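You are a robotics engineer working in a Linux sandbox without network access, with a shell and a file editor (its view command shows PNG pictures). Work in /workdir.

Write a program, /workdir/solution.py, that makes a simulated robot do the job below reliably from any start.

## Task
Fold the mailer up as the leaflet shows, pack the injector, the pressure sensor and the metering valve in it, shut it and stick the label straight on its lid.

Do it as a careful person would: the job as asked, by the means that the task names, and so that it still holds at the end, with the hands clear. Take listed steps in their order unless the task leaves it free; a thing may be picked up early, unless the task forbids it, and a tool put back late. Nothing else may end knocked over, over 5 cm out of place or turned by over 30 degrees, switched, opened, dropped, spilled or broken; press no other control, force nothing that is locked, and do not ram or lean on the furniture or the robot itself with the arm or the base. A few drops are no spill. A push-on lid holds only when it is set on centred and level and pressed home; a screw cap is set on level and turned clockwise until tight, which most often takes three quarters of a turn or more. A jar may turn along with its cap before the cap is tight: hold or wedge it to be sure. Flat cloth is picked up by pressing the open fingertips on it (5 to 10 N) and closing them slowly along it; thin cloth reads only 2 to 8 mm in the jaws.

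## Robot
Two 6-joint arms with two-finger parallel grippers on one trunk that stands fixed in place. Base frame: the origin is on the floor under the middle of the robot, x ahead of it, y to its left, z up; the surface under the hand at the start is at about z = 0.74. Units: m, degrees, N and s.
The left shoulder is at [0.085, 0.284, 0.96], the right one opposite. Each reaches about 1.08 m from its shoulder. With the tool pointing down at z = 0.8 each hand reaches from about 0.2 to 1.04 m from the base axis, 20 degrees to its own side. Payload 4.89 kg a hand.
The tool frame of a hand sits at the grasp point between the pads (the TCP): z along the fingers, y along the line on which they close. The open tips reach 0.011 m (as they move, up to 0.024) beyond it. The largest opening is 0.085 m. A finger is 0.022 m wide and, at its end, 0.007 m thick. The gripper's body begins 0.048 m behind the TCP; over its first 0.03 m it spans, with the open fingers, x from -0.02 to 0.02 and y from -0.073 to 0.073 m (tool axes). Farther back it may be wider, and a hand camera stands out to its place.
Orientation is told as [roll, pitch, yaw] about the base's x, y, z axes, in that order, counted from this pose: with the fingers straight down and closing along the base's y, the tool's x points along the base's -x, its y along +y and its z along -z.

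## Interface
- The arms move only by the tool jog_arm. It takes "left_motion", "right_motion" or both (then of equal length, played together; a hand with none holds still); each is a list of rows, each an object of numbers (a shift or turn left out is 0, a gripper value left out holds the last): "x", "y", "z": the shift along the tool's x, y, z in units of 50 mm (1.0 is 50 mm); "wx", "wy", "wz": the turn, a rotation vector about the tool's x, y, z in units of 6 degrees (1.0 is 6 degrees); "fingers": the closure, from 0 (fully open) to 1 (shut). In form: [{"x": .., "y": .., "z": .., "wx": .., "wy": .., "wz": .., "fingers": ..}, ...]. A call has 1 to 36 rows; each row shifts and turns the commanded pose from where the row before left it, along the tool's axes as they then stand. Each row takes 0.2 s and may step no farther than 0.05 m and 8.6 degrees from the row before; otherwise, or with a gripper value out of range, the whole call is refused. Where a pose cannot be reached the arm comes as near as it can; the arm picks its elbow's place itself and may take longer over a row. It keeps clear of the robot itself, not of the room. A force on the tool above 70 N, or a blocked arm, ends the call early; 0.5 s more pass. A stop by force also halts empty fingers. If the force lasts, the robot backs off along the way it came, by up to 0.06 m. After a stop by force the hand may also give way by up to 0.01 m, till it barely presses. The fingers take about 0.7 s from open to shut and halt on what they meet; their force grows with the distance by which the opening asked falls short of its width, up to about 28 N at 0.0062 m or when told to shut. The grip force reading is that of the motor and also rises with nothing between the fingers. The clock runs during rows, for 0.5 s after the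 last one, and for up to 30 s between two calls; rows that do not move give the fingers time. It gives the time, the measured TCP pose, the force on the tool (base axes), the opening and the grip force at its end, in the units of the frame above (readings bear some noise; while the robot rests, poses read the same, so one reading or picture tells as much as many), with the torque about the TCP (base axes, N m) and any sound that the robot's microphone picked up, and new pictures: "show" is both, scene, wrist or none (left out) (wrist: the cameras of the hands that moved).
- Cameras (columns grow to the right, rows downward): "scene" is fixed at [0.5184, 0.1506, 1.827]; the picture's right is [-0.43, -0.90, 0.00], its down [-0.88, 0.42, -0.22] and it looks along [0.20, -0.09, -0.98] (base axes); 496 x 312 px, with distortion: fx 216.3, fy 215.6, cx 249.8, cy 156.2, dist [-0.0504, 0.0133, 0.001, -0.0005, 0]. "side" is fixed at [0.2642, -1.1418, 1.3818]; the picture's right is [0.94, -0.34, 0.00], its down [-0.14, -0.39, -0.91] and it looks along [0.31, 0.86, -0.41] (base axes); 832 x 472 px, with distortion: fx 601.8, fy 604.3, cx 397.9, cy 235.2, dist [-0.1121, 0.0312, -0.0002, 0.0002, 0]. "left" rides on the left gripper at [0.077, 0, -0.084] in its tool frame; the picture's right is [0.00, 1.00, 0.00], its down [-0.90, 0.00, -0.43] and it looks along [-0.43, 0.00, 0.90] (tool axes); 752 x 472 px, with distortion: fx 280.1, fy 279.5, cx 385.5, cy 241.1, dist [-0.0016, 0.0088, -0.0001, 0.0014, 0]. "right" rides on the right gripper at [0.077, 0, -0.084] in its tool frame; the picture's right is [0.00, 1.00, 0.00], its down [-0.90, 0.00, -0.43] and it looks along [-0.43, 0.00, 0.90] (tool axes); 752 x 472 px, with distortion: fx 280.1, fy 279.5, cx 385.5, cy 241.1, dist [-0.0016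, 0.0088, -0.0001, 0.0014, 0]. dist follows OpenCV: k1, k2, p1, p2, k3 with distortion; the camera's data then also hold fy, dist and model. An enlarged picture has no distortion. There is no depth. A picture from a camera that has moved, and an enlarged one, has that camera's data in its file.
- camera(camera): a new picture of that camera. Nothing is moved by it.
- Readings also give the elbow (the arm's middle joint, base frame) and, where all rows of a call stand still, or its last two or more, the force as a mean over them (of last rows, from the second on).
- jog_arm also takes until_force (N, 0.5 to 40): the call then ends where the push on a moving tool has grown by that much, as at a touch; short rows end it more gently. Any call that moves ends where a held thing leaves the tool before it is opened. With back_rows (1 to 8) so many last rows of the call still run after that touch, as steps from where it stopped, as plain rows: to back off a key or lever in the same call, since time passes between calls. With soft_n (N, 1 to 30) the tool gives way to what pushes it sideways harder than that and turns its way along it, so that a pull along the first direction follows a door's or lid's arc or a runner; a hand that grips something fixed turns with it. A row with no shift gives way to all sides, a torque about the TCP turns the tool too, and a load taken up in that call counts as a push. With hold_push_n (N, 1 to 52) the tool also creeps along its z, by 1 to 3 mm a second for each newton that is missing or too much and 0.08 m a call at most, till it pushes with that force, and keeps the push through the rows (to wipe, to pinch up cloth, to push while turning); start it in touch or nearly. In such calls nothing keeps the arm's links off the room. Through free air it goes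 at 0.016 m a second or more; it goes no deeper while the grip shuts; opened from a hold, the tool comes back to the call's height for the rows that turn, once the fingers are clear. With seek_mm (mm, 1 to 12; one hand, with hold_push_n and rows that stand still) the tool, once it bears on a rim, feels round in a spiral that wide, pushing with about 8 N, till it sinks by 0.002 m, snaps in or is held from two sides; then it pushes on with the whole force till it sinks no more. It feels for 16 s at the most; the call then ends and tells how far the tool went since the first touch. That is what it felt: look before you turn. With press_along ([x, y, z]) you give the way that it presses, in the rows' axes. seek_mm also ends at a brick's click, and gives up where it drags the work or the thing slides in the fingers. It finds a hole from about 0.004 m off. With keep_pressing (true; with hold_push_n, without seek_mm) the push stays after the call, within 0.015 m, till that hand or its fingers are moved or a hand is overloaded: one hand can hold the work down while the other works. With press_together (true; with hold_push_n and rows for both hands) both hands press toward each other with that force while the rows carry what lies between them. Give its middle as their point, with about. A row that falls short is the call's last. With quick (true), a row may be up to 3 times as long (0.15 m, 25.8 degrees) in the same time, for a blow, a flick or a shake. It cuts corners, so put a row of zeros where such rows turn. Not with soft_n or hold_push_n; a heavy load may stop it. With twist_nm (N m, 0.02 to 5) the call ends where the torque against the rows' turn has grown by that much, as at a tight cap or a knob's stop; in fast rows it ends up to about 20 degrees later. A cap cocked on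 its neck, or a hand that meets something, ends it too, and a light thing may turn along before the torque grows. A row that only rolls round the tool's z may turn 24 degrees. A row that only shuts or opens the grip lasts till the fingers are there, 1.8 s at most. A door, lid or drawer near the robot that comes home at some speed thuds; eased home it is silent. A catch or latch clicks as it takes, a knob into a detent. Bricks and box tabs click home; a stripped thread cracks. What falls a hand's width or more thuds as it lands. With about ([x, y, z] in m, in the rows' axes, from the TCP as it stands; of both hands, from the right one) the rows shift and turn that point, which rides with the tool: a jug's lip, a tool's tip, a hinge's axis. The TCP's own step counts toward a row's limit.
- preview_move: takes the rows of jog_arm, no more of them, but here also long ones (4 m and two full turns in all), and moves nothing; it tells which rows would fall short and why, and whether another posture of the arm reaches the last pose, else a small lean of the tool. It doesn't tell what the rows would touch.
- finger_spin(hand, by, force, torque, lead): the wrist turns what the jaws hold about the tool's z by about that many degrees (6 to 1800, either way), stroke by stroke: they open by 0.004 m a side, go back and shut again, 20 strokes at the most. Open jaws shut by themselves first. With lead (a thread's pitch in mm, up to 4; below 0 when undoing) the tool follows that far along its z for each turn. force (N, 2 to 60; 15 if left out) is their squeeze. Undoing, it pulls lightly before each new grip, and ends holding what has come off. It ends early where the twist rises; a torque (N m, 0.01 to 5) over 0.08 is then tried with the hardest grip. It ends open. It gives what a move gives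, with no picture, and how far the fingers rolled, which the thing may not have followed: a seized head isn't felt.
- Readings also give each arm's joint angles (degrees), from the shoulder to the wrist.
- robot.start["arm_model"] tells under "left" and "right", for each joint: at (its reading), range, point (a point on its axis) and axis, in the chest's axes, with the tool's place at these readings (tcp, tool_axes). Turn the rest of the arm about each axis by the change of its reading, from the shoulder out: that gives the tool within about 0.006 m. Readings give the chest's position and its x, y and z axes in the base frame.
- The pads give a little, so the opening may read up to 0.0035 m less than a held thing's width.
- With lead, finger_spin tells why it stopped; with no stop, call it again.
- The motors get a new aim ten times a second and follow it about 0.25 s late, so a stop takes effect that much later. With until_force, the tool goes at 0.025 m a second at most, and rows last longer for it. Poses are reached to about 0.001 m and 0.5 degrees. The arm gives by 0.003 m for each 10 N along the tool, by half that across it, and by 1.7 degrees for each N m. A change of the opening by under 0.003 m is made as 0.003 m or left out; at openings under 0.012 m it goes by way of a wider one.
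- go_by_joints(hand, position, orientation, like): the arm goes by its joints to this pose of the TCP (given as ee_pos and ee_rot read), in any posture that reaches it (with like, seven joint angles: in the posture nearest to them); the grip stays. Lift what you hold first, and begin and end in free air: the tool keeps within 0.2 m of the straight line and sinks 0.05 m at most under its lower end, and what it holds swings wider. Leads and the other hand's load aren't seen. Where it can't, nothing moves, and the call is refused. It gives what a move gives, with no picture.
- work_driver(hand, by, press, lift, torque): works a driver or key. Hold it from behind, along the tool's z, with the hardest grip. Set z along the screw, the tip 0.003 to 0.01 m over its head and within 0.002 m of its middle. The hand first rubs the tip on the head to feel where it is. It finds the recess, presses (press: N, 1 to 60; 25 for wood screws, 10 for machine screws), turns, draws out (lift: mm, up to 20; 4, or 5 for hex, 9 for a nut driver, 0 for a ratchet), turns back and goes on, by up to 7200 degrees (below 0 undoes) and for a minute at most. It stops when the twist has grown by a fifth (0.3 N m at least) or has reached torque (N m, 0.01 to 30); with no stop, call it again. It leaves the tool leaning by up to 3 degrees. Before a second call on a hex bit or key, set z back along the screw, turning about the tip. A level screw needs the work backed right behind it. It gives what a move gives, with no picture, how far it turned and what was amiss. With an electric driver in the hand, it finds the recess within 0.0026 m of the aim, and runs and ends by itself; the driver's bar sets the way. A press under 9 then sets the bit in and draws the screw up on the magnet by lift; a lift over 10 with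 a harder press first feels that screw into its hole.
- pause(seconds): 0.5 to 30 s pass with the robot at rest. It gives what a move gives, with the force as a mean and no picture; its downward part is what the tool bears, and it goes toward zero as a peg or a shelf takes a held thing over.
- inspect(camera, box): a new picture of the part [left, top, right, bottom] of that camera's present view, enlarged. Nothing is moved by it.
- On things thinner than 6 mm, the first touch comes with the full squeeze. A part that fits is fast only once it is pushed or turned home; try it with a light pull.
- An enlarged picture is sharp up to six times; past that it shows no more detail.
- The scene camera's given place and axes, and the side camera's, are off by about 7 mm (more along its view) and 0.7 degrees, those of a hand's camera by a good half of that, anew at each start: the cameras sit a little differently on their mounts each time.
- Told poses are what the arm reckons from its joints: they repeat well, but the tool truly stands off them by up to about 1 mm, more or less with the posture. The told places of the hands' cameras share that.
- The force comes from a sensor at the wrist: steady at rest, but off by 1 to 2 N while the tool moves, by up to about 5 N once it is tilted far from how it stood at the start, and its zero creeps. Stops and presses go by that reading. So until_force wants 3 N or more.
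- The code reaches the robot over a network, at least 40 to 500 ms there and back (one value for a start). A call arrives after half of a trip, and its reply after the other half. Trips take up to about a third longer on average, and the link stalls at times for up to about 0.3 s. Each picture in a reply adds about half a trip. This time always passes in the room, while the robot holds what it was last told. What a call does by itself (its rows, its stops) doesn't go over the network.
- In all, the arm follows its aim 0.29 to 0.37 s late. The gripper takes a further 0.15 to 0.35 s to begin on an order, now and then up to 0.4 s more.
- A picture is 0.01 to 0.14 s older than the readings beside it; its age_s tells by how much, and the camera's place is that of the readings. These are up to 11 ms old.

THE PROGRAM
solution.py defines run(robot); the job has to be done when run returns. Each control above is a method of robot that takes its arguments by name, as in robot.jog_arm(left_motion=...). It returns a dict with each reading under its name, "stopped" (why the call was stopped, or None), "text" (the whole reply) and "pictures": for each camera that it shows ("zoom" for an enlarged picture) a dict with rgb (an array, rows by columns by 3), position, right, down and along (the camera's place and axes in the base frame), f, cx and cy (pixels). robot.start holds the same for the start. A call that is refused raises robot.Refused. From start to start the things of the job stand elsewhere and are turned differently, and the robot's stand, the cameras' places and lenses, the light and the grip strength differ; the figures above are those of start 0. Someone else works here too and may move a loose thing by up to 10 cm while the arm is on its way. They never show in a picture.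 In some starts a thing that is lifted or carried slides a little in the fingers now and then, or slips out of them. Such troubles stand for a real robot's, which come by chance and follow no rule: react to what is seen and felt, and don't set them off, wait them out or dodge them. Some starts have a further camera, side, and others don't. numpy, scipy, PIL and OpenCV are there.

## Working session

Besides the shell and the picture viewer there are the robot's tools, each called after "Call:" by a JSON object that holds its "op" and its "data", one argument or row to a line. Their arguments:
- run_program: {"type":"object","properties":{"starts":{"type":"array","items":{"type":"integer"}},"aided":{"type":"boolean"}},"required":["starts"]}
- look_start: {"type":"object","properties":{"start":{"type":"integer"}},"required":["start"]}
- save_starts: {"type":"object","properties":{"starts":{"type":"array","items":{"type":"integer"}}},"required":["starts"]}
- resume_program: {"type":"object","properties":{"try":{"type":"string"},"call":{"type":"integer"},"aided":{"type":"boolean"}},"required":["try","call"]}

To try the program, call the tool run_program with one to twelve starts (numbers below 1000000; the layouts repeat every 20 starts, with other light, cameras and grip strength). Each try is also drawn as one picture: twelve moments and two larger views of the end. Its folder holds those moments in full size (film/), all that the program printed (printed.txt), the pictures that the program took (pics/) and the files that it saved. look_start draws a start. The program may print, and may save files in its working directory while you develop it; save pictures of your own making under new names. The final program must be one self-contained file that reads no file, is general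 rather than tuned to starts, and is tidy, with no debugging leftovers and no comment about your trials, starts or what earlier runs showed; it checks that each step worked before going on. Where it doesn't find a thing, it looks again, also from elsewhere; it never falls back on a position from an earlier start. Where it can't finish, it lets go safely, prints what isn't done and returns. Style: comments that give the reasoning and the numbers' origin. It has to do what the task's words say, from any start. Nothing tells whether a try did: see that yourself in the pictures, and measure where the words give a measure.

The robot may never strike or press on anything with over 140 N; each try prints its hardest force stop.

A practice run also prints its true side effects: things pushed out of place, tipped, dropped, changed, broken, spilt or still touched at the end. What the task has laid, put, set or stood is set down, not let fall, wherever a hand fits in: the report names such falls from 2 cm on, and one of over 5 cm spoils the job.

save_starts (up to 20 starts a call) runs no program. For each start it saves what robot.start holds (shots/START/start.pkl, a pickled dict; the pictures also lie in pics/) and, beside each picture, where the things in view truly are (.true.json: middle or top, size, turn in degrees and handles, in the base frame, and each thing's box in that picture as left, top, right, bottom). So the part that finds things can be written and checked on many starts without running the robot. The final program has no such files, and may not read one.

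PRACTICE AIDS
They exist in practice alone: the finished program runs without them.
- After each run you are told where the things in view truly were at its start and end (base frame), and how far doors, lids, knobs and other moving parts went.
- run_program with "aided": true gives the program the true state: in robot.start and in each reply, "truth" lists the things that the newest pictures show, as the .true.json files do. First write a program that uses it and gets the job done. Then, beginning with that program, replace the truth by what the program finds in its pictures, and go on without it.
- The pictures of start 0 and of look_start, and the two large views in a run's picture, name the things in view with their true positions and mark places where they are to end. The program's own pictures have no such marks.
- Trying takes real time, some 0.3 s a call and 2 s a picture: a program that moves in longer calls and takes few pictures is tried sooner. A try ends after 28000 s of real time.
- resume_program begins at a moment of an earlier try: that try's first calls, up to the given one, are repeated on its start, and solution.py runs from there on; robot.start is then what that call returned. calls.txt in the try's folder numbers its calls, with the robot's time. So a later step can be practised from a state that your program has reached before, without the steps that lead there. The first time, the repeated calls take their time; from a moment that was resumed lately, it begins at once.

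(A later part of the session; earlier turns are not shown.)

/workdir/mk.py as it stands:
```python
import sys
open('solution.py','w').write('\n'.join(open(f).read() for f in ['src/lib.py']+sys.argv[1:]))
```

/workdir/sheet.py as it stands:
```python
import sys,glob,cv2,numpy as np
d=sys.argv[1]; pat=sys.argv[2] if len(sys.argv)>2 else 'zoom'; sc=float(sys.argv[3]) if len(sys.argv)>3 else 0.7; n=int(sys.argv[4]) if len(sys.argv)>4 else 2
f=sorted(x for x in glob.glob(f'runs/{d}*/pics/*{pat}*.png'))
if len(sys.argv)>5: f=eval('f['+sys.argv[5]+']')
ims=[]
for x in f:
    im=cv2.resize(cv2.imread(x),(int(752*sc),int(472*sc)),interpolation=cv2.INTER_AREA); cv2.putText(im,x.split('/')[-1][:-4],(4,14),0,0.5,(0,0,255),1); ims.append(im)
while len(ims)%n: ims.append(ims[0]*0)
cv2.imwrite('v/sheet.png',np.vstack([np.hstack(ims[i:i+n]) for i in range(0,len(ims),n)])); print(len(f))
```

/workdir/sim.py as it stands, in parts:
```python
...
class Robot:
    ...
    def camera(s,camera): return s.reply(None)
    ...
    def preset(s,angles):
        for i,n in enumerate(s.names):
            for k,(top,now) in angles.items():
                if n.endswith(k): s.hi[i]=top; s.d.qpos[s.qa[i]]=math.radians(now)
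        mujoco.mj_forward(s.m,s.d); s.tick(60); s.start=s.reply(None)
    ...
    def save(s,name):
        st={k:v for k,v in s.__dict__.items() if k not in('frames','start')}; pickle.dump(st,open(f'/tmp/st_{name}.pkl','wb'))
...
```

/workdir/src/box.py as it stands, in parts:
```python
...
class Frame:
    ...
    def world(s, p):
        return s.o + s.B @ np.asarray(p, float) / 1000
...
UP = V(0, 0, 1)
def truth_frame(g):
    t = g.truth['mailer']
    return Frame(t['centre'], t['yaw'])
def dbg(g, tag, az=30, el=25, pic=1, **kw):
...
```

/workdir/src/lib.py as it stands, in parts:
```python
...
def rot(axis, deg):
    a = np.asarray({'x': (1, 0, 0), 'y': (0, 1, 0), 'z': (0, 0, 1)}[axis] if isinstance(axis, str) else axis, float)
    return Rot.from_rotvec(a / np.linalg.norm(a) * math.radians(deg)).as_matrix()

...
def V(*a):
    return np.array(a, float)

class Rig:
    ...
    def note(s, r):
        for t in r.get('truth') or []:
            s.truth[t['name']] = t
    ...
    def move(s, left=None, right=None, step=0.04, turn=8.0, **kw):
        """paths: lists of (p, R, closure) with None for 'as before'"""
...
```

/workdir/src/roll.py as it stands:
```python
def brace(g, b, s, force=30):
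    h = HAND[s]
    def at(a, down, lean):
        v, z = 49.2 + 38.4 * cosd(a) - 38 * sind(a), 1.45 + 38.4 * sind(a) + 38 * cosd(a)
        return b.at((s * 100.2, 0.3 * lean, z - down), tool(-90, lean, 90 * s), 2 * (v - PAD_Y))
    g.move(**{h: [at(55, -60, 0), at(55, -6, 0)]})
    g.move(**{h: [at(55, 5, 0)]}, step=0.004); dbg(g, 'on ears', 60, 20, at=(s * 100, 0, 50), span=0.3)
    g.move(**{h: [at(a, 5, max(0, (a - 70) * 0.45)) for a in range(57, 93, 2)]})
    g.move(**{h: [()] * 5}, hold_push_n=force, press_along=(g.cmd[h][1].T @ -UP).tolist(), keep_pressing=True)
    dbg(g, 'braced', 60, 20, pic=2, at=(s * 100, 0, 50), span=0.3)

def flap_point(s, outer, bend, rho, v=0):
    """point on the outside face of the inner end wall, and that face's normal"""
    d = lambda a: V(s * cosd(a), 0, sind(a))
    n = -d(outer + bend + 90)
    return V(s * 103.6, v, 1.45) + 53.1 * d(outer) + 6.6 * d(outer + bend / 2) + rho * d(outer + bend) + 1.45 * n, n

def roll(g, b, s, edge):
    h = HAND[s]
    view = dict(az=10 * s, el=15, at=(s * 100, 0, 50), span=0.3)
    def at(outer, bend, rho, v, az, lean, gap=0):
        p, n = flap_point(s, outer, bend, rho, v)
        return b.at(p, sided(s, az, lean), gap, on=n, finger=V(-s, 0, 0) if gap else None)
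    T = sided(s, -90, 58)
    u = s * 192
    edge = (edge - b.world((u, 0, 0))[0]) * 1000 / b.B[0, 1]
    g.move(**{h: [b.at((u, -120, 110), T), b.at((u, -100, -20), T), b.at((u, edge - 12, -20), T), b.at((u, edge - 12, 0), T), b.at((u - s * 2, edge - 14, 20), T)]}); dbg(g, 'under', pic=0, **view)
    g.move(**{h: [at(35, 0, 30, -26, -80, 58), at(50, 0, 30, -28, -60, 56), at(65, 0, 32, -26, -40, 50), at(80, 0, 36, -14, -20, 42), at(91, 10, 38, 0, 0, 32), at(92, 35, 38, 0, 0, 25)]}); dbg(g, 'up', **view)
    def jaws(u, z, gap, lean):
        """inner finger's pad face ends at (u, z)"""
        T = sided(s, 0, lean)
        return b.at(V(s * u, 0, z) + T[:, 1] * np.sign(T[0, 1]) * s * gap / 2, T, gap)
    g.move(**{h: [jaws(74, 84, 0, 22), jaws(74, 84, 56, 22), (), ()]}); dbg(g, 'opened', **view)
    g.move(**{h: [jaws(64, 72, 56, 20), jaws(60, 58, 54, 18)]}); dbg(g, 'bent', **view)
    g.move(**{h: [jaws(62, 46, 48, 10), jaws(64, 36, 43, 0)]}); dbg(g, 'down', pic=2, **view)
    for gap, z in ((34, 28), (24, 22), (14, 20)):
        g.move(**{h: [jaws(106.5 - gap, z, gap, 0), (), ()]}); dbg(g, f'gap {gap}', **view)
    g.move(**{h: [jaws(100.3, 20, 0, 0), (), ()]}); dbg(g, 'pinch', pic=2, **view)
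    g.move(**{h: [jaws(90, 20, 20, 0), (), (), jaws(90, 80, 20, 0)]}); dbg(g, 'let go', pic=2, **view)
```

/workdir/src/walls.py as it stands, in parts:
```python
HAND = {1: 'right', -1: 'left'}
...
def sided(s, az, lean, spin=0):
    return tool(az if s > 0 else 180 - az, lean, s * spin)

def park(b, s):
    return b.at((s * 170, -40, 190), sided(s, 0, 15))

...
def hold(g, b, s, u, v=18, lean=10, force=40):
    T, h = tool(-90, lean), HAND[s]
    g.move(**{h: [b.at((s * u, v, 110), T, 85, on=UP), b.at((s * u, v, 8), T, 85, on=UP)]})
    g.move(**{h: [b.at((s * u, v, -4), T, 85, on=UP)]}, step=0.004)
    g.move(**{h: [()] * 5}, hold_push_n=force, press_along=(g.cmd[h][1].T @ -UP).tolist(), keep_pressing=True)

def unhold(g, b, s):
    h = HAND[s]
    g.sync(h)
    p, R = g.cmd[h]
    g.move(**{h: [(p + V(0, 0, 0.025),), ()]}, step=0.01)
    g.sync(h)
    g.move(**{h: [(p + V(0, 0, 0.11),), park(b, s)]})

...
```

View /workdir/v/sim.png

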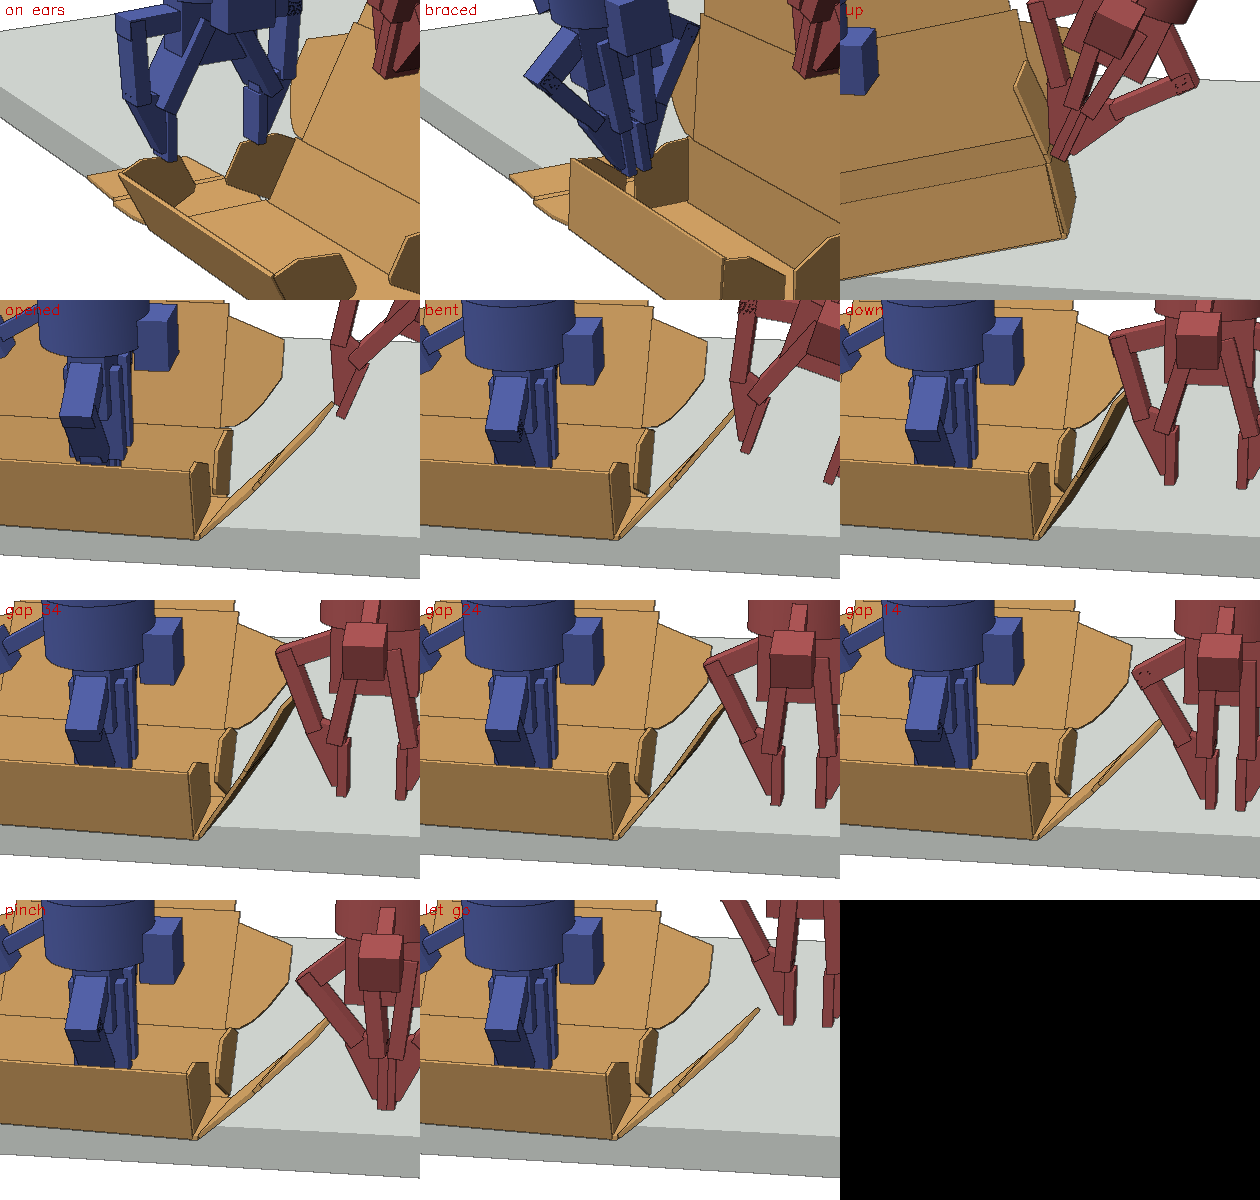

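```bash
cd /workdir; python3 - <<'E'
s=open('src/roll.py').read()
i=s.index('def roll(')
s=s[:i]+'''def on_flap(b, s, outer, bend, rho, v, az, lean, off=0):
    p, n = flap_point(s, outer, bend, rho, v)
    return b.at(p + off * n, sided(s, az, lean), on=n)

def raise_flap(g, b, s, edge):
    h = HAND[s]
    view = dict(az=10 * s, el=15, at=(s * 100, 0, 50), span=0.3)
    T = sided(s, -90, 58)
    u = s * 192
    edge = (edge - b.world((u, 0, 0))[0]) * 1000 / b.B[0, 1]
    g.move(**{h: [b.at((u, -120, 110), T), b.at((u, -100, -20), T), b.at((u, edge - 12, -20), T), b.at((u, edge - 12, 0), T), b.at((u - s * 2, edge - 14, 20), T)] +
              [on_flap(b, s, *w) for w in ((35, 0, 30, -26, -80, 58), (50, 0, 30, -28, -60, 56), (65, 0, 32, -26, -40, 50), (80, 0, 36, -14, -20, 42), (97, 10, 38, 0, 0, 32), (104, 25, 38, 0, 0, 25))]}); dbg(g, 'raised', **view)
    g.move(**{h: [on_flap(b, s, *w) for w in ((90, 10, 38, 0, 0, 35), (70, 0, 38, 0, 0, 48), (50, 0, 42, 0, 0, 55, 5))]}); dbg(g, 'rest', **view)

def roll(g, b, s):
    h = HAND[s]
    view = dict(az=10 * s, el=15, at=(s * 100, 0, 50), span=0.3)
    g.move(**{h: [on_flap(b, s, *w) for w in ((60, 3, 42, 0, 0, 50), (75, 6, 38, 0, 0, 44), (90, 12, 36, 0, 0, 34), (92, 40, 38, 0, 0, 25))]}); dbg(g, 'up', **view)
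'''+s[s.index('    def jaws'):]
open('src/roll.py','w').write(s)
E
cat > src/r3.py <<'E'

def run(robot):
    if 'SIM' in globals(): robot.preset({'front wall': (136, 54), 'back wall': (136, 59), 'ear': (172, 88)})
    g = Rig(robot)
    g.note(robot.camera(camera='scene'))
    b = truth_frame(g)
    if 'SIM' in globals(): hold(g, b, -1, 100)
    raise_flap(g, truth_frame(g), 1, EDGE)
    unhold(g, b, -1); dbg(g, 'free', pic=0)
    brace(g, truth_frame(g), -1)
    roll(g, truth_frame(g), 1)
    save(g, 'pinch')
EDGE = 0.603
E
python3 mk.py src/box.py src/walls.py src/roll.py src/r3.py; time python3 sim.py - "edge=0.603,o=(0.612,-0.03),yaw=-90"
```

```text
[raised] t=12 fw=58 bw=65 rfe=93 rbe=94 row=92 rwt=30 riw=15 lfe=87 lbe=87 (0.613 -0.030 -89.6 t0) L F[0, 0, 40] e6 g85 R F[0, -1, 1] e1 g-2
       Lpad>base 16.7, Lpad>low 19.7, Rpad>riw 1.9, Rfollower>riw 2.5
[rest] t=14 fw=59 bw=66 rfe=90 rbe=90 row=43 rwt=12 riw=5 lfe=87 lbe=87 (0.613 -0.030 -89.5 t0) L F[0, 0, 40] e6 g85 R F[0, 0, 0] e0 g-2
       Lpad>base 17.8, Rpad>riw 1.3, Lpad>low 20.0
[free] t=17 fw=59 bw=65 rfe=89 rbe=89 row=43 rwt=11 riw=4 lfe=86 lbe=86 (0.613 -0.030 -89.5 t0) L F[0, 0, 0] e0 g-2 R F[0, 0, 0] e0 g-2
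       Lpad>base 10.0, Lpad>low 15.5
[on ears] t=22 fw=60 bw=64 rfe=89 rbe=89 row=42 rwt=10 riw=4 lfe=86 lbe=87 (0.614 -0.030 -89.1 t0) L F[0, 0, 10] e4 g67 R F[0, 0, 0] e0 g-2
       Lpad>lfe 5.9, Lpad>lbe 4.0
[braced] t=27 fw=92 bw=91 lid=-4 rfe=88 rbe=88 row=42 rwt=10 riw=3 lfe=83 lbe=85 (0.614 -0.030 -88.9 t0) L F[-1, 1, 30] e3 g6 R F[0, 0, 0] e0 g-2
       Lpad>lfe 19.5, Lpad>lbe 22.6, Ldriver>lid 0.9, Rfollower>riw 0.2, Ldriver>llw 1.1
[up] t=29 fw=92 bw=91 lid=-4 rfe=90 rbe=90 row=90 rwt=28 riw=14 lfe=82 lbe=82 (0.609 -0.031 -91.7 t0) L F[-1, 2, 30] e3 g6 R F[0, -1, 1] e1 g-2
       Lpad>lfe 19.1, Ldriver>llw 1.2, Lpad>lbe 20.6, Rfollower>riw 1.6, Ldriver>lid 1.2, Rpad>riw 1.6
[opened] t=30 fw=92 bw=91 lid=-4 rfe=90 rbe=90 row=90 rwt=37 riw=15 lfe=80 lbe=80 (0.606 -0.031 -93.4 t0) L F[-1, 3, 30] e3 g6 R F[0, -1, 1] e1 g56
       Lpad>lfe 18.9, Ldriver>llw 1.8, Lpad>lbe 20.0, Rpad>riw 2.8
[bent] t=31 fw=92 bw=91 lid=-4 rfe=90 rbe=90 row=90 rwt=70 riw=20 lfe=79 lbe=77 (0.604 -0.032 -94.3 t0) L F[0, 4, 30] e3 g6 R F[0, 0, 2] e1 g54
       Lpad>lfe 19.0, Ldriver>llw 1.8, Lpad>lbe 19.0, Rpad>riw 2.3
[down] t=32 fw=92 bw=90 lid=-2 rfe=89 rbe=89 row=84 rwt=84 riw=38 lfe=89 lbe=87 (0.605 -0.024 -93.7 t0) L F[-3, 14, 30] e5 g6 R F[3, -30, 16] e9 g44
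       Lpad>lfe 21.7, Ldriver>llw 6.7, Lpad>lbe 17.7, Rpad>row 2.3, Rpad>riw 3.9, Rextra>tf 32.6, Rextra>lid 13.0, Ldriver>lid 15.3
[gap 34] t=33 fw=92 bw=90 lid=-2 rfe=89 rbe=89 row=86 rwt=79 riw=58 lfe=90 lbe=87 (0.605 -0.023 -93.7 t0) L F[-3, 13, 30] e5 g6 R F[5, -21, 32] e12 g34
       Lpad>lfe 20.2, Ldriver>lid 12.4, Rextra>lid 30.1, Rextra>tf 31.4, Ldriver>llw 4.5, Lpad>lbe 16.6, Rpad>riw 5.4
[gap 24] t=34 fw=92 bw=90 rfe=89 rbe=89 row=88 rwt=79 riw=81 lfe=90 lbe=87 (0.605 -0.023 -93.9 t0) L F[-2, 12, 30] e4 g6 R F[5, -10, 45] e16 g24
       Lpad>lfe 21.3, Ldriver>lid 14.7, Rextra>lid 43.0, Rextra>tf 20.7, Ldriver>llw 4.1, Lpad>lbe 16.4, Rpad>riw 6.6
[gap 14] t=35 fw=92 bw=90 lid=-2 rfe=89 rbe=89 row=89 rwt=82 riw=96 lfe=90 lbe=86 (0.605 -0.024 -94.1 t0) L F[-1, 9, 30] e4 g6 R F[7, 5, 49] e18 g16
       Lpad>lfe 21.0, Ldriver>lid 11.6, Rextra>lid 48.1, Rextra>tf 10.9, Ldriver>llw 4.7, Lpad>lbe 18.3, Rpad>riw 9.9
[pinch] t=36 fw=92 bw=90 lid=-3 rfe=89 rbe=89 row=89 rwt=84 riw=94 lfe=87 lbe=82 (0.605 -0.026 -93.7 t0) L F[-4, 6, 30] e4 g6 R F[8, 7, 50] e18 g10
       Lpad>lfe 21.2, Ldriver>lid 7.9, Rextra>lid 49.1, Rextra>tf 12.1, Ldriver>llw 3.3, Lpad>lbe 20.3, Rpad>riw 44.8, Rpad>row 20.8
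[let go] t=38 fw=92 bw=91 lid=-4 rfe=89 rbe=89 row=46 rwt=42 riw=49 lfe=87 lbe=81 (0.604 -0.027 -94.3 t0) L F[-3, 2, 30] e3 g6 R F[0, 0, 0] e0 g20
       Lpad>lfe 21.1, Ldriver>lid 7.5, Rextra>lid 48.5, Rextra>tf 12.9, Ldriver>llw 4.5, Lpad>lbe 23.3, Rpad>row 10.1, Rpad>riw 23.1
sim 38 s in 6 s
real	0m6.197s
user	0m6.346s
sys	0m0.053s
```

View /workdir/v/sim.png

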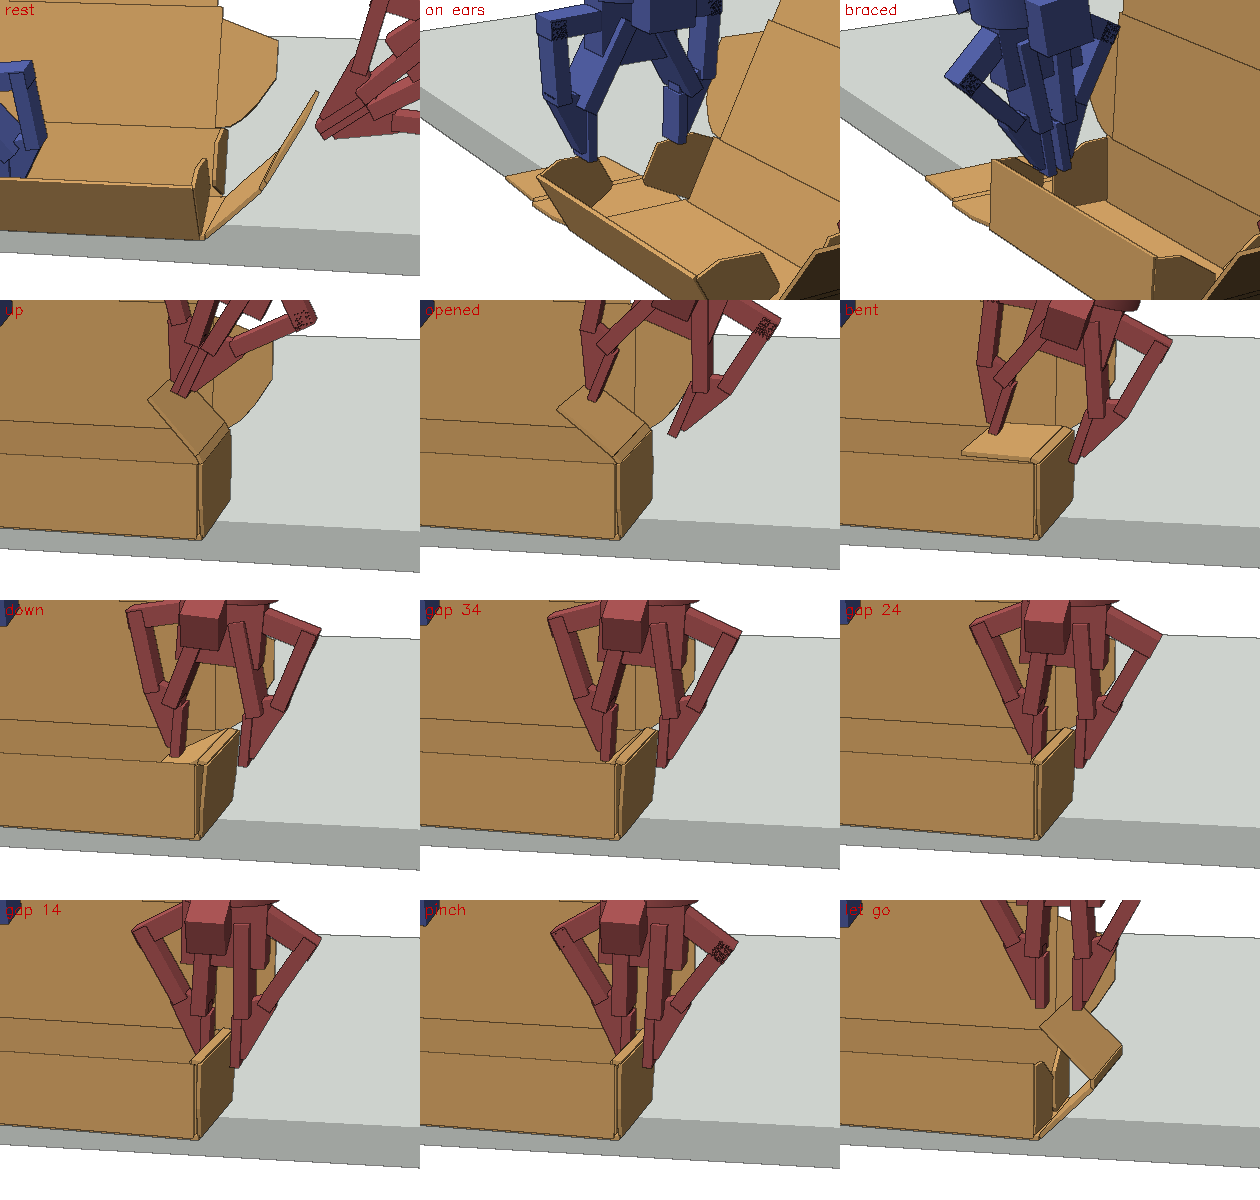

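```bash
cd /workdir; python3 - <<'E'
s=open('src/roll.py').read()
s=s.replace("""        T = sided(s, 0, lean)
        return b.at(V(s * u, 0, z)""","""        T = rot('x', 10) @ sided(s, 0, lean)
        return b.at(V(s * u, 0, z)""")
s=s.replace("max(0, (a - 70) * 0.45)","max(0, (a - 66) * 0.5)")
s=s.replace("[on_flap(b, s, *w) for w in ((90, 10, 38, 0, 0, 35), (70, 0, 38, 0, 0, 48), (50, 0, 42, 0, 0, 55, 5))]","[on_flap(b, s, *w) for w in ((90, 10, 38, 0, 0, 35), (70, 0, 38, 0, 0, 48), (50, 0, 42, 0, 0, 55, 5))] + [park(b, s)]")
s=s.replace("""    g.move(**{h: [on_flap(b, s, *w) for w in ((60, 3,""","""    g.move(**{h: [b.at((s * 205, 0, 120), sided(s, 0, 45)), b.at((s * 195, 0, 70), sided(s, 0, 52))] + [on_flap(b, s, *w) for w in ((50, 3, 42, 0, 0, 52), (60, 3,""")
s+='''
def slide(g, s, by):
    h = HAND[s]
    p, R = g.cmd[h]
    g.move(**{h: [(p + by,)]}, step=0.006, hold_push_n=40, press_along=(R.T @ -UP).tolist())
'''
open('src/roll.py','w').write(s)
E
cat > src/r3.py <<'E'

def run(robot):
    if 'SIM' in globals(): robot.preset({'front wall': (136, 54), 'back wall': (136, 59), 'ear': (172, 88)})
    g = Rig(robot)
    g.note(robot.camera(camera='scene'))
    b = truth_frame(g)
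    if 'SIM' in globals(): hold(g, b, -1, 100)
    raise_flap(g, truth_frame(g), 1, EDGE)
    unhold(g, b, -1); dbg(g, 'free', pic=0)
    hold(g, truth_frame(g), 1, 35)
    raise_flap(g, truth_frame(g), -1, EDGE)
    slide(g, 1, V(0.06, 0, 0))
    unhold(g, truth_frame(g), 1); dbg(g, 'slid', pic=0)
    brace(g, truth_frame(g), -1)
    roll(g, truth_frame(g), 1)
    save(g, 'pinch')
EDGE = 0.603
E
python3 mk.py src/box.py src/walls.py src/roll.py src/r3.py; time python3 sim.py - "edge=0.603,o=(0.612,-0.03),yaw=-90"
```

```text
[raised] t=12 fw=58 bw=65 rfe=93 rbe=94 row=92 rwt=30 riw=15 lfe=87 lbe=87 (0.613 -0.030 -89.6 t0) L F[0, 0, 40] e6 g85 R F[0, -1, 1] e1 g-2
       Lpad>base 16.7, Lpad>low 19.7, Rpad>riw 1.9, Rfollower>riw 2.5
[rest] t=15 fw=59 bw=66 rfe=90 rbe=90 row=42 rwt=11 riw=5 lfe=87 lbe=87 (0.613 -0.030 -89.5 t0) L F[0, 0, 40] e6 g85 R F[0, 0, 0] e0 g-2
       Lpad>base 17.8, Rpad>riw 1.3, Lpad>low 20.0
[free] t=18 fw=60 bw=65 rfe=89 rbe=89 row=42 rwt=11 riw=4 lfe=86 lbe=86 (0.613 -0.030 -89.5 t0) L F[0, 0, 0] e0 g-2 R F[0, 0, 0] e0 g-2
       Lpad>base 10.0, Lpad>low 15.5
[raised] t=30 fw=61 bw=66 rfe=88 rbe=83 row=40 rwt=9 riw=3 lfe=92 lbe=93 low=92 lwt=31 liw=16 (0.614 -0.030 -90.2 t0) L F[0, 1, 1] e0 g-2 R F[2, -1, 40] e6 g85
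       Rfollower>rbe 0.4, Rpad>base 24.2, Lpad>liw 2.0, Lfollower>liw 3.2
[rest] t=32 fw=61 bw=66 rfe=88 rbe=83 row=39 rwt=9 riw=3 lfe=90 lbe=90 low=41 lwt=12 liw=5 (0.614 -0.030 -90.3 t0) L F[0, 0, 0] e0 g-2 R F[2, -1, 40] e6 g85
       Rpad>base 12.7, Lpad>liw 1.4
[slid] t=38 fw=61 bw=60 rfe=87 rbe=82 row=39 rwt=9 riw=3 lfe=89 lbe=89 low=40 lwt=10 liw=4 (0.672 -0.030 -90.8 t0) L F[0, 0, 0] e0 g-2 R F[0, 0, 0] e0 g-2
       Rpad>base 12.1
[on ears] t=42 fw=62 bw=60 rfe=87 rbe=82 row=39 rwt=9 riw=3 lfe=88 lbe=88 low=40 lwt=10 liw=4 (0.672 -0.030 -90.8 t0) L F[0, 0, 10] e4 g67 R F[0, 0, 0] e0 g-2
       Lpad>lbe 6.4, Lpad>lfe 4.5
[braced] t=48 fw=91 bw=91 rfe=87 rbe=86 row=38 rwt=8 riw=3 lfe=86 lbe=86 low=38 lwt=10 liw=3 (0.671 -0.031 -91.0 t0) L F[0, -1, 30] e3 g6 R F[0, 0, 0] e0 g-2
       Lpad>lfe 20.2, Lpad>lbe 20.7, Ldriver>lid 0.7
[up] t=51 fw=92 bw=91 rfe=90 rbe=90 row=90 rwt=27 riw=13 lfe=88 lbe=86 low=37 lwt=9 liw=3 (0.670 -0.030 -91.4 t0) L F[-1, 0, 30] e3 g6 R F[0, -1, 1] e0 g-2
       Lpad>lfe 19.4, Lpad>lbe 21.2, Ldriver>lid 0.7, Rpad>riw 10.0
[opened] t=53 fw=92 bw=91 rfe=90 rbe=90 row=90 rwt=36 riw=15 lfe=88 lbe=86 low=37 lwt=9 liw=3 (0.670 -0.030 -91.5 t0) L F[0, 0, 30] e3 g6 R F[0, -1, 1] e1 g56
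       Lpad>lfe 19.2, Lpad>lbe 19.6, Rpad>riw 3.2, Ldriver>lid 0.6
[bent] t=54 fw=92 bw=91 rfe=90 rbe=90 row=89 rwt=72 riw=21 lfe=88 lbe=86 low=37 lwt=9 liw=3 (0.670 -0.030 -91.7 t0) L F[0, 0, 30] e3 g6 R F[0, 0, 2] e1 g54
       Lpad>lfe 19.2, Lpad>lbe 20.0, Rpad>riw 2.6, Ldriver>lid 1.0
[down] t=55 fw=92 bw=91 rfe=90 rbe=90 row=87 rwt=82 riw=43 lfe=88 lbe=86 low=37 lwt=9 liw=3 (0.670 -0.031 -91.7 t0) L F[0, 0, 30] e3 g6 R F[0, -1, 1] e0 g44
       Lpad>lfe 20.3, Lpad>lbe 18.5, Rpad>riw 3.7, Ldriver>lid 0.5, Rpad>row 2.6
[gap 34] t=56 fw=92 bw=91 rfe=90 rbe=90 row=88 rwt=82 riw=60 lfe=88 lbe=86 low=37 lwt=9 liw=3 (0.670 -0.031 -91.7 t0) L F[0, 0, 30] e3 g6 R F[0, 0, 0] e0 g34
       Lpad>lfe 19.6, Lpad>lbe 18.3, Rpad>row 6.2, Rpad>riw 2.8, Ldriver>lid 0.7
[gap 24] t=57 fw=92 bw=91 rfe=89 rbe=89 row=88 rwt=81 riw=78 lfe=88 lbe=86 low=37 lwt=9 liw=3 (0.670 -0.031 -91.7 t0) L F[0, 0, 30] e3 g6 R F[0, 1, 0] e0 g24
       Lpad>lfe 20.1, Lpad>lbe 18.7, Rpad>row 6.6, Rpad>riw 2.8, Ldriver>lid 0.4
[gap 14] t=58 fw=92 bw=91 rfe=89 rbe=89 row=89 rwt=81 riw=92 lfe=87 lbe=86 low=37 lwt=9 liw=3 (0.670 -0.031 -91.7 t0) L F[0, 0, 30] e3 g6 R F[0, 2, 0] e1 g14
       Lpad>lfe 18.6, Lpad>lbe 19.0, Rpad>row 6.8, Rpad>riw 2.9, Ldriver>lid 0.5
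   >> ['sound: a click']
[pinch] t=59 fw=91 bw=91 rfe=89 rbe=89 row=90 rwt=85 riw=95 lfe=88 lbe=86 low=37 lwt=9 liw=3 (0.670 -0.031 -91.6 t0) L F[0, 0, 30] e3 g6 R F[2, 0, 0] e0 g8
       Lpad>lfe 21.0, Lpad>lbe 19.2, Rpad>row 29.3, Rpad>riw 23.4, Ldriver>lid 0.6
[let go] t=61 fw=91 bw=91 rfe=89 rbe=89 row=90 rwt=86 riw=94 lfe=88 lbe=86 low=37 lwt=9 liw=3 (0.670 -0.031 -91.6 t0) L F[0, 0, 30] e3 g6 R F[0, 0, 0] e0 g20
       Lpad>lfe 20.2, Lpad>lbe 19.4, Rpad>row 13.4, Rpad>riw 3.6, Ldriver>lid 0.7
sim 61 s in 8 s
real	0m8.422s
user	0m8.561s
sys	0m0.056s
```

```bash
cd /workdir; sed -i 's/\[b.at((s \* 205, 0, 120), sided(s, 0, 45)), b.at((s \* 195, 0, 70), sided(s, 0, 52))\]/[b.at((s * 222, 0, 130), sided(s, 0, 40)), b.at((s * 215, 0, 55), sided(s, 0, 52))]/; s/((50, 3, 42, 0, 0, 52), (60, 3,/((42, 8, 36, 0, 0, 52), (60, 3,/' src/roll.py; python3 mk.py src/box.py src/walls.py src/roll.py src/r3.py; python3 sim.py - "edge=0.603,o=(0.612,-0.03),yaw=-90" | grep -A1 "\[up\]\|click"
```

```text
[up] t=51 fw=92 bw=91 rfe=90 rbe=90 row=90 rwt=28 riw=13 lfe=88 lbe=86 low=38 lwt=9 liw=3 (0.671 -0.031 -91.4 t0) L F[0, -1, 30] e3 g6 R F[0, -1, 1] e0 g-2
       Lpad>lfe 19.9, Lpad>lbe 20.9, Ldriver>lid 0.6, Rfollower>riw 3.8, Rpad>riw 1.7
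--
   >> ['sound: a click']
[pinch] t=59 fw=91 bw=91 rfe=89 rbe=89 row=90 rwt=86 riw=94 lfe=88 lbe=86 low=37 lwt=9 liw=3 (0.670 -0.031 -91.7 t0) L F[0, 0, 30] e3 g6 R F[2, -1, 0] e1 g9
```

Call:
{"op": "resume_program", "data": {
  "try": "019_start14",
  "call": 45,
  "aided": true
}}

```text
start 14: the program ran to its end; ended at 191 s after 31 calls; force stops 0; side effects: wp box left back ear is still touched; picture: runs/020_start14/film.png
truly, at the start (base frame, m): mailer middle [0.715, -0.007, 0.741], turned -85.0 degrees; injector middle [0.649, 0.325, 0.75], turned -84.0 degrees; mailer inside top [0.719, -0.007, 0.743], turned -85.0 degrees; pressure sensor middle [0.802, 0.307, 0.752], turned -74.0 degrees; metering valve middle [0.89, 0.216, 0.751], turned -115.0 degrees; label middle [0.722, -0.403, 0.816], turned -114.0 degrees; mailer right front ear middle [0.651, -0.134, 0.741], turned to -0.0 degrees (shut 90.0, open 0.0); mailer right inner wall middle [0.73, -0.195, 0.741], turned to 0.0 degrees (shut 90.0, open 0.0); mailer right wall top middle [0.728, -0.167, 0.741], turned to 0.0 degrees (shut 90.0, open 0.0); mailer right outer wall middle [0.725, -0.137, 0.741], turned to -0.0 degrees (shut 90.0, open 0.0); mailer front wall middle [0.64, -0.013, 0.741], turned to 0.0 degrees (shut 90.0, open 0.0); mailer right back ear middle [0.798, -0.122, 0.741], turned to 0.0 degrees (shut 90.0, open 0.0); label feeder middle [0.77, -0.424, 0.777], turned -114.0 degrees; mailer left inner wall middle [0.7, 0.181, 0.741], turned to 0.0 degrees (shut 90.0, open 0.0); mailer left wall top middle [0.702, 0.152, 0.741], turned to -0.0 degrees (shut 90.0, open 0.0); mailer left outer wall middle [0.704, 0.122, 0.741], turned to -0.0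 degrees (shut 90.0, open 0.0)
truly, at the end (base frame, m): mailer middle [0.673, -0.031, 0.743], turned -91.0 degrees; injector middle [0.649, 0.325, 0.75], turned -84.0 degrees; mailer inside top [0.677, -0.032, 0.744], turned -91.0 degrees; pressure sensor middle [0.802, 0.307, 0.752], turned -74.0 degrees; metering valve middle [0.89, 0.216, 0.751], turned -115.0 degrees; label middle [0.722, -0.403, 0.816], turned -114.0 degrees; mailer left front ear middle [0.637, 0.07, 0.773], turned to 89.0 degrees (shut 90.0, open 0.0); mailer right wall top middle [0.67, -0.131, 0.799], turned to 44.6 degrees (shut 90.0, open 0.0); mailer left back ear middle [0.702, 0.069, 0.766], turned to 87.3 degrees (shut 90.0, open 0.0); mailer left outer wall middle [0.676, 0.091, 0.76], turned to 45.3 degrees (shut 90.0, open 0.0); mailer left wall top middle [0.676, 0.112, 0.781], turned to 1.2 degrees (shut 90.0, open 0.0); mailer right lid wing middle [0.718, -0.142, 0.845], turned to -3.6 degrees (shut 90.0, open 0.0); mailer left inner wall middle [0.677, 0.132, 0.802], turned to 1.3 degrees (shut 90.0, open 0.0); mailer right inner wall middle [0.671, -0.121, 0.777], turned to 117.3 degrees (shut 90.0, open 0.0); mailer left lid wing middle [0.723, 0.079, 0.842], turned to -0.1 degrees (shut 90.0, open 0.0); mailer right outer wall middle [0.67, -0.134, 0.77], turned to 90.2 degrees (shut 90.0, open 0.0)
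truly, parts that move: mailer right front ear turns from 90 (shut) to 0 (open) degrees: -0 at the start, -0 to 114.5 on the way, 90 at the end; mailer right inner wall turns from 90 (shut) to 0 (open) degrees: 0 at the start, 0 to 129.1 on the way, 117.3 at the end; mailer right wall top turns from 90 (shut) to 0 (open) degrees: 0 at the start, -0.1 to 51.2 on the way, 44.6 at the end; mailer right outer wall turns from 90 (shut) to 0 (open) degrees: -0 at the start, -0 to 103.5 on the way, 90.2 at the end; mailer front wall turns from 90 (shut) to 0 (open) degrees: 0 at the start, 0 to 68.4 on the way, 68.4 at the end; mailer right back ear turns from 90 (shut) to 0 (open) degrees: 0 at the start, 0 to 120.7 on the way, 90.1 at the end; mailer left inner wall turns from 90 (shut) to 0 (open) degrees: 0 at the start, 0 to 11.6 on the way, 1.3 at the end; mailer left wall top turns from 90 (shut) to 0 (open) degrees: -0 at the start, -0.1 to 13.5 on the way, 1.2 at the end
[raised] t=106 riw=12 lbe=87 rwt=14 lfe=89 row=104 rfe=114 rbe=121 (0.611 -0.032 -90.0 t0) L F[-9, 5, 41] e0 g86 R F[-1, -1, 1] e0 g0
[rest] t=109 lbe=87 lfe=89 bw=58 fw=54 (0.611 -0.032 -90.0 t0) L F[-8, 3, 40] e0 g86 R F[0, 0, -1] e1 g0
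[free] t=114 rfe=89 lfe=89 row=53 rbe=92 lbe=87 (0.611 -0.032 -90.0 t0) L F[0, -1, 1] e1 g0 R F[0, 0, 0] e2 g0
[raised] t=127 liw=12 bw=58 lwt=14 rbe=92 fw=54 row=53 low=102 rfe=89 lfe=111 lbe=116 (0.611 -0.032 -90.0 t0) L F[0, 0, 2] e2 g0 R F[-7, -2, 39] e6 g86
[rest] t=131 bw=58 rbe=92 fw=54 row=53 rfe=89 lbe=87 (0.612 -0.032 -90.0 t0) L F[0, 0, 1] e1 g0 R F[-7, -2, 39] e6 g86
   >> ['stopped in row 4 (right hand): the held thing left the tool; the commanded pose is now the measured one']
[slid] t=139 rfe=89 lfe=89 row=51 rbe=92 low=48 (0.670 -0.030 -91.0 t0) L F[0, -2, 0] e1 g0 R F[0, 0, 0] e1 g0
[on ears] t=145 low=48 lbe=87 lfe=89 bw=59 fw=58 (0.670 -0.030 -91.0 t0) L F[1, 0, 7] e4 g68 R F[0, 0, -1] e1 g0
[braced] t=172 low=48 lbe=88 lfe=89 bw=93 lid=-2 fw=68 (0.672 -0.030 -91.0 t0) L F[-4, 0, 30] e2 g8 R F[0, 0, -1] e1 g0
[up] t=176 riw=29 low=48 lbe=88 lfe=89 rwt=17 rlw=-7 row=88 (0.672 -0.030 -91.0 t1) L F[-3, 2, 30] e2 g8 R F[0, -4, 0] e2 g0
[opened] t=177 riw=42 rwt=16 low=48 lbe=88 lfe=89 rlw=-6 row=88 (0.672 -0.030 -91.0 t0) L F[-3, 0, 29] e2 g8 R F[1, -1, 3] e2 g56
[bent] t=179 rwt=15 riw=82 low=48 row=88 lbe=88 lfe=89 rfe=89 rbe=92 (0.672 -0.030 -91.0 t0) L F[-3, -1, 30] e2 g8 R F[-1, -1, 4] e2 g55
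[down] t=182 riw=112 rwt=14 row=90 low=48 lbe=88 lfe=89 rfe=89 rbe=92 (0.672 -0.030 -91.0 t0) L F[-3, 0, 30] e2 g8 R F[-1, 0, 2] e1 g43
[gap 34] t=183 riw=127 rwt=14 row=91 rfe=90 rbe=92 low=48 lbe=88 lfe=89 (0.672 -0.030 -91.0 t0) L F[-3, 0, 30] e2 g8 R F[-1, 2, 1] e0 g35
[gap 24] t=185 riw=129 rwt=23 row=90 rfe=90 rbe=92 low=48 lfe=89 lbe=88 (0.672 -0.030 -91.0 t0) L F[-3, -1, 31] e2 g8 R F[0, 9, 2] e3 g26
   >> ['stopped in row 3 (right hand): the held thing left the tool; the commanded pose is now the measured one']
[gap 14] t=186 riw=126 rwt=36 row=91 rfe=90 rbe=93 lfe=89 low=45 lbe=87 (0.673 -0.031 -91.0 t0) L F[-4, -2, 30] e3 g8 R F[-1, 0, 0] e0 g20
[pinch] t=188 riw=124 rwt=51 row=91 rfe=90 rbe=90 lfe=89 low=45 lbe=87 (0.673 -0.031 -91.0 t0) L F[-4, -1, 30] e3 g8 R F[1, -2, 1] e1 g12
[let go] t=191 lfe=89 rwt=45 lbe=87 low=45 rlw=-4 riw=118 row=90 (0.673 -0.031 -91.0 t1) L F[-4, -1, 29] e3 g8 R F[0, 1, 0] e0 g20
```

```bash
cd /workdir; python3 sheet.py 020 zoom 1.0 2; sed -n 46,80p runs/020_start14/calls.txt | tr '\n' ';'
```

```text
4
46 97.7 s camera;47 105.9 s jog_arm;48 109.0 s jog_arm;49 110.6 s jog_arm;50 113.5 s jog_arm;51 116.9 s jog_arm;52 118.4 s jog_arm;53 120.2 s jog_arm;54 127.4 s jog_arm;55 131.4 s jog_arm;56 134.2 s jog_arm;57 135.7 s jog_arm;58 138.8 s jog_arm;59 143.4 s jog_arm;60 144.9 s jog_arm;61 169.6 s jog_arm;62 171.6 s jog_arm;63 171.8 s camera;64 172.0 s inspect;65 175.5 s jog_arm;66 177.4 s jog_arm;67 179.3 s jog_arm;68 181.7 s jog_arm;69 181.8 s inspect;70 183.3 s jog_arm;71 184.8 s jog_arm;72 186.1 s jog_arm;73 188.3 s jog_arm;74 188.5 s inspect;75 190.8 s jog_arm;76 191.0 s inspect;
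```

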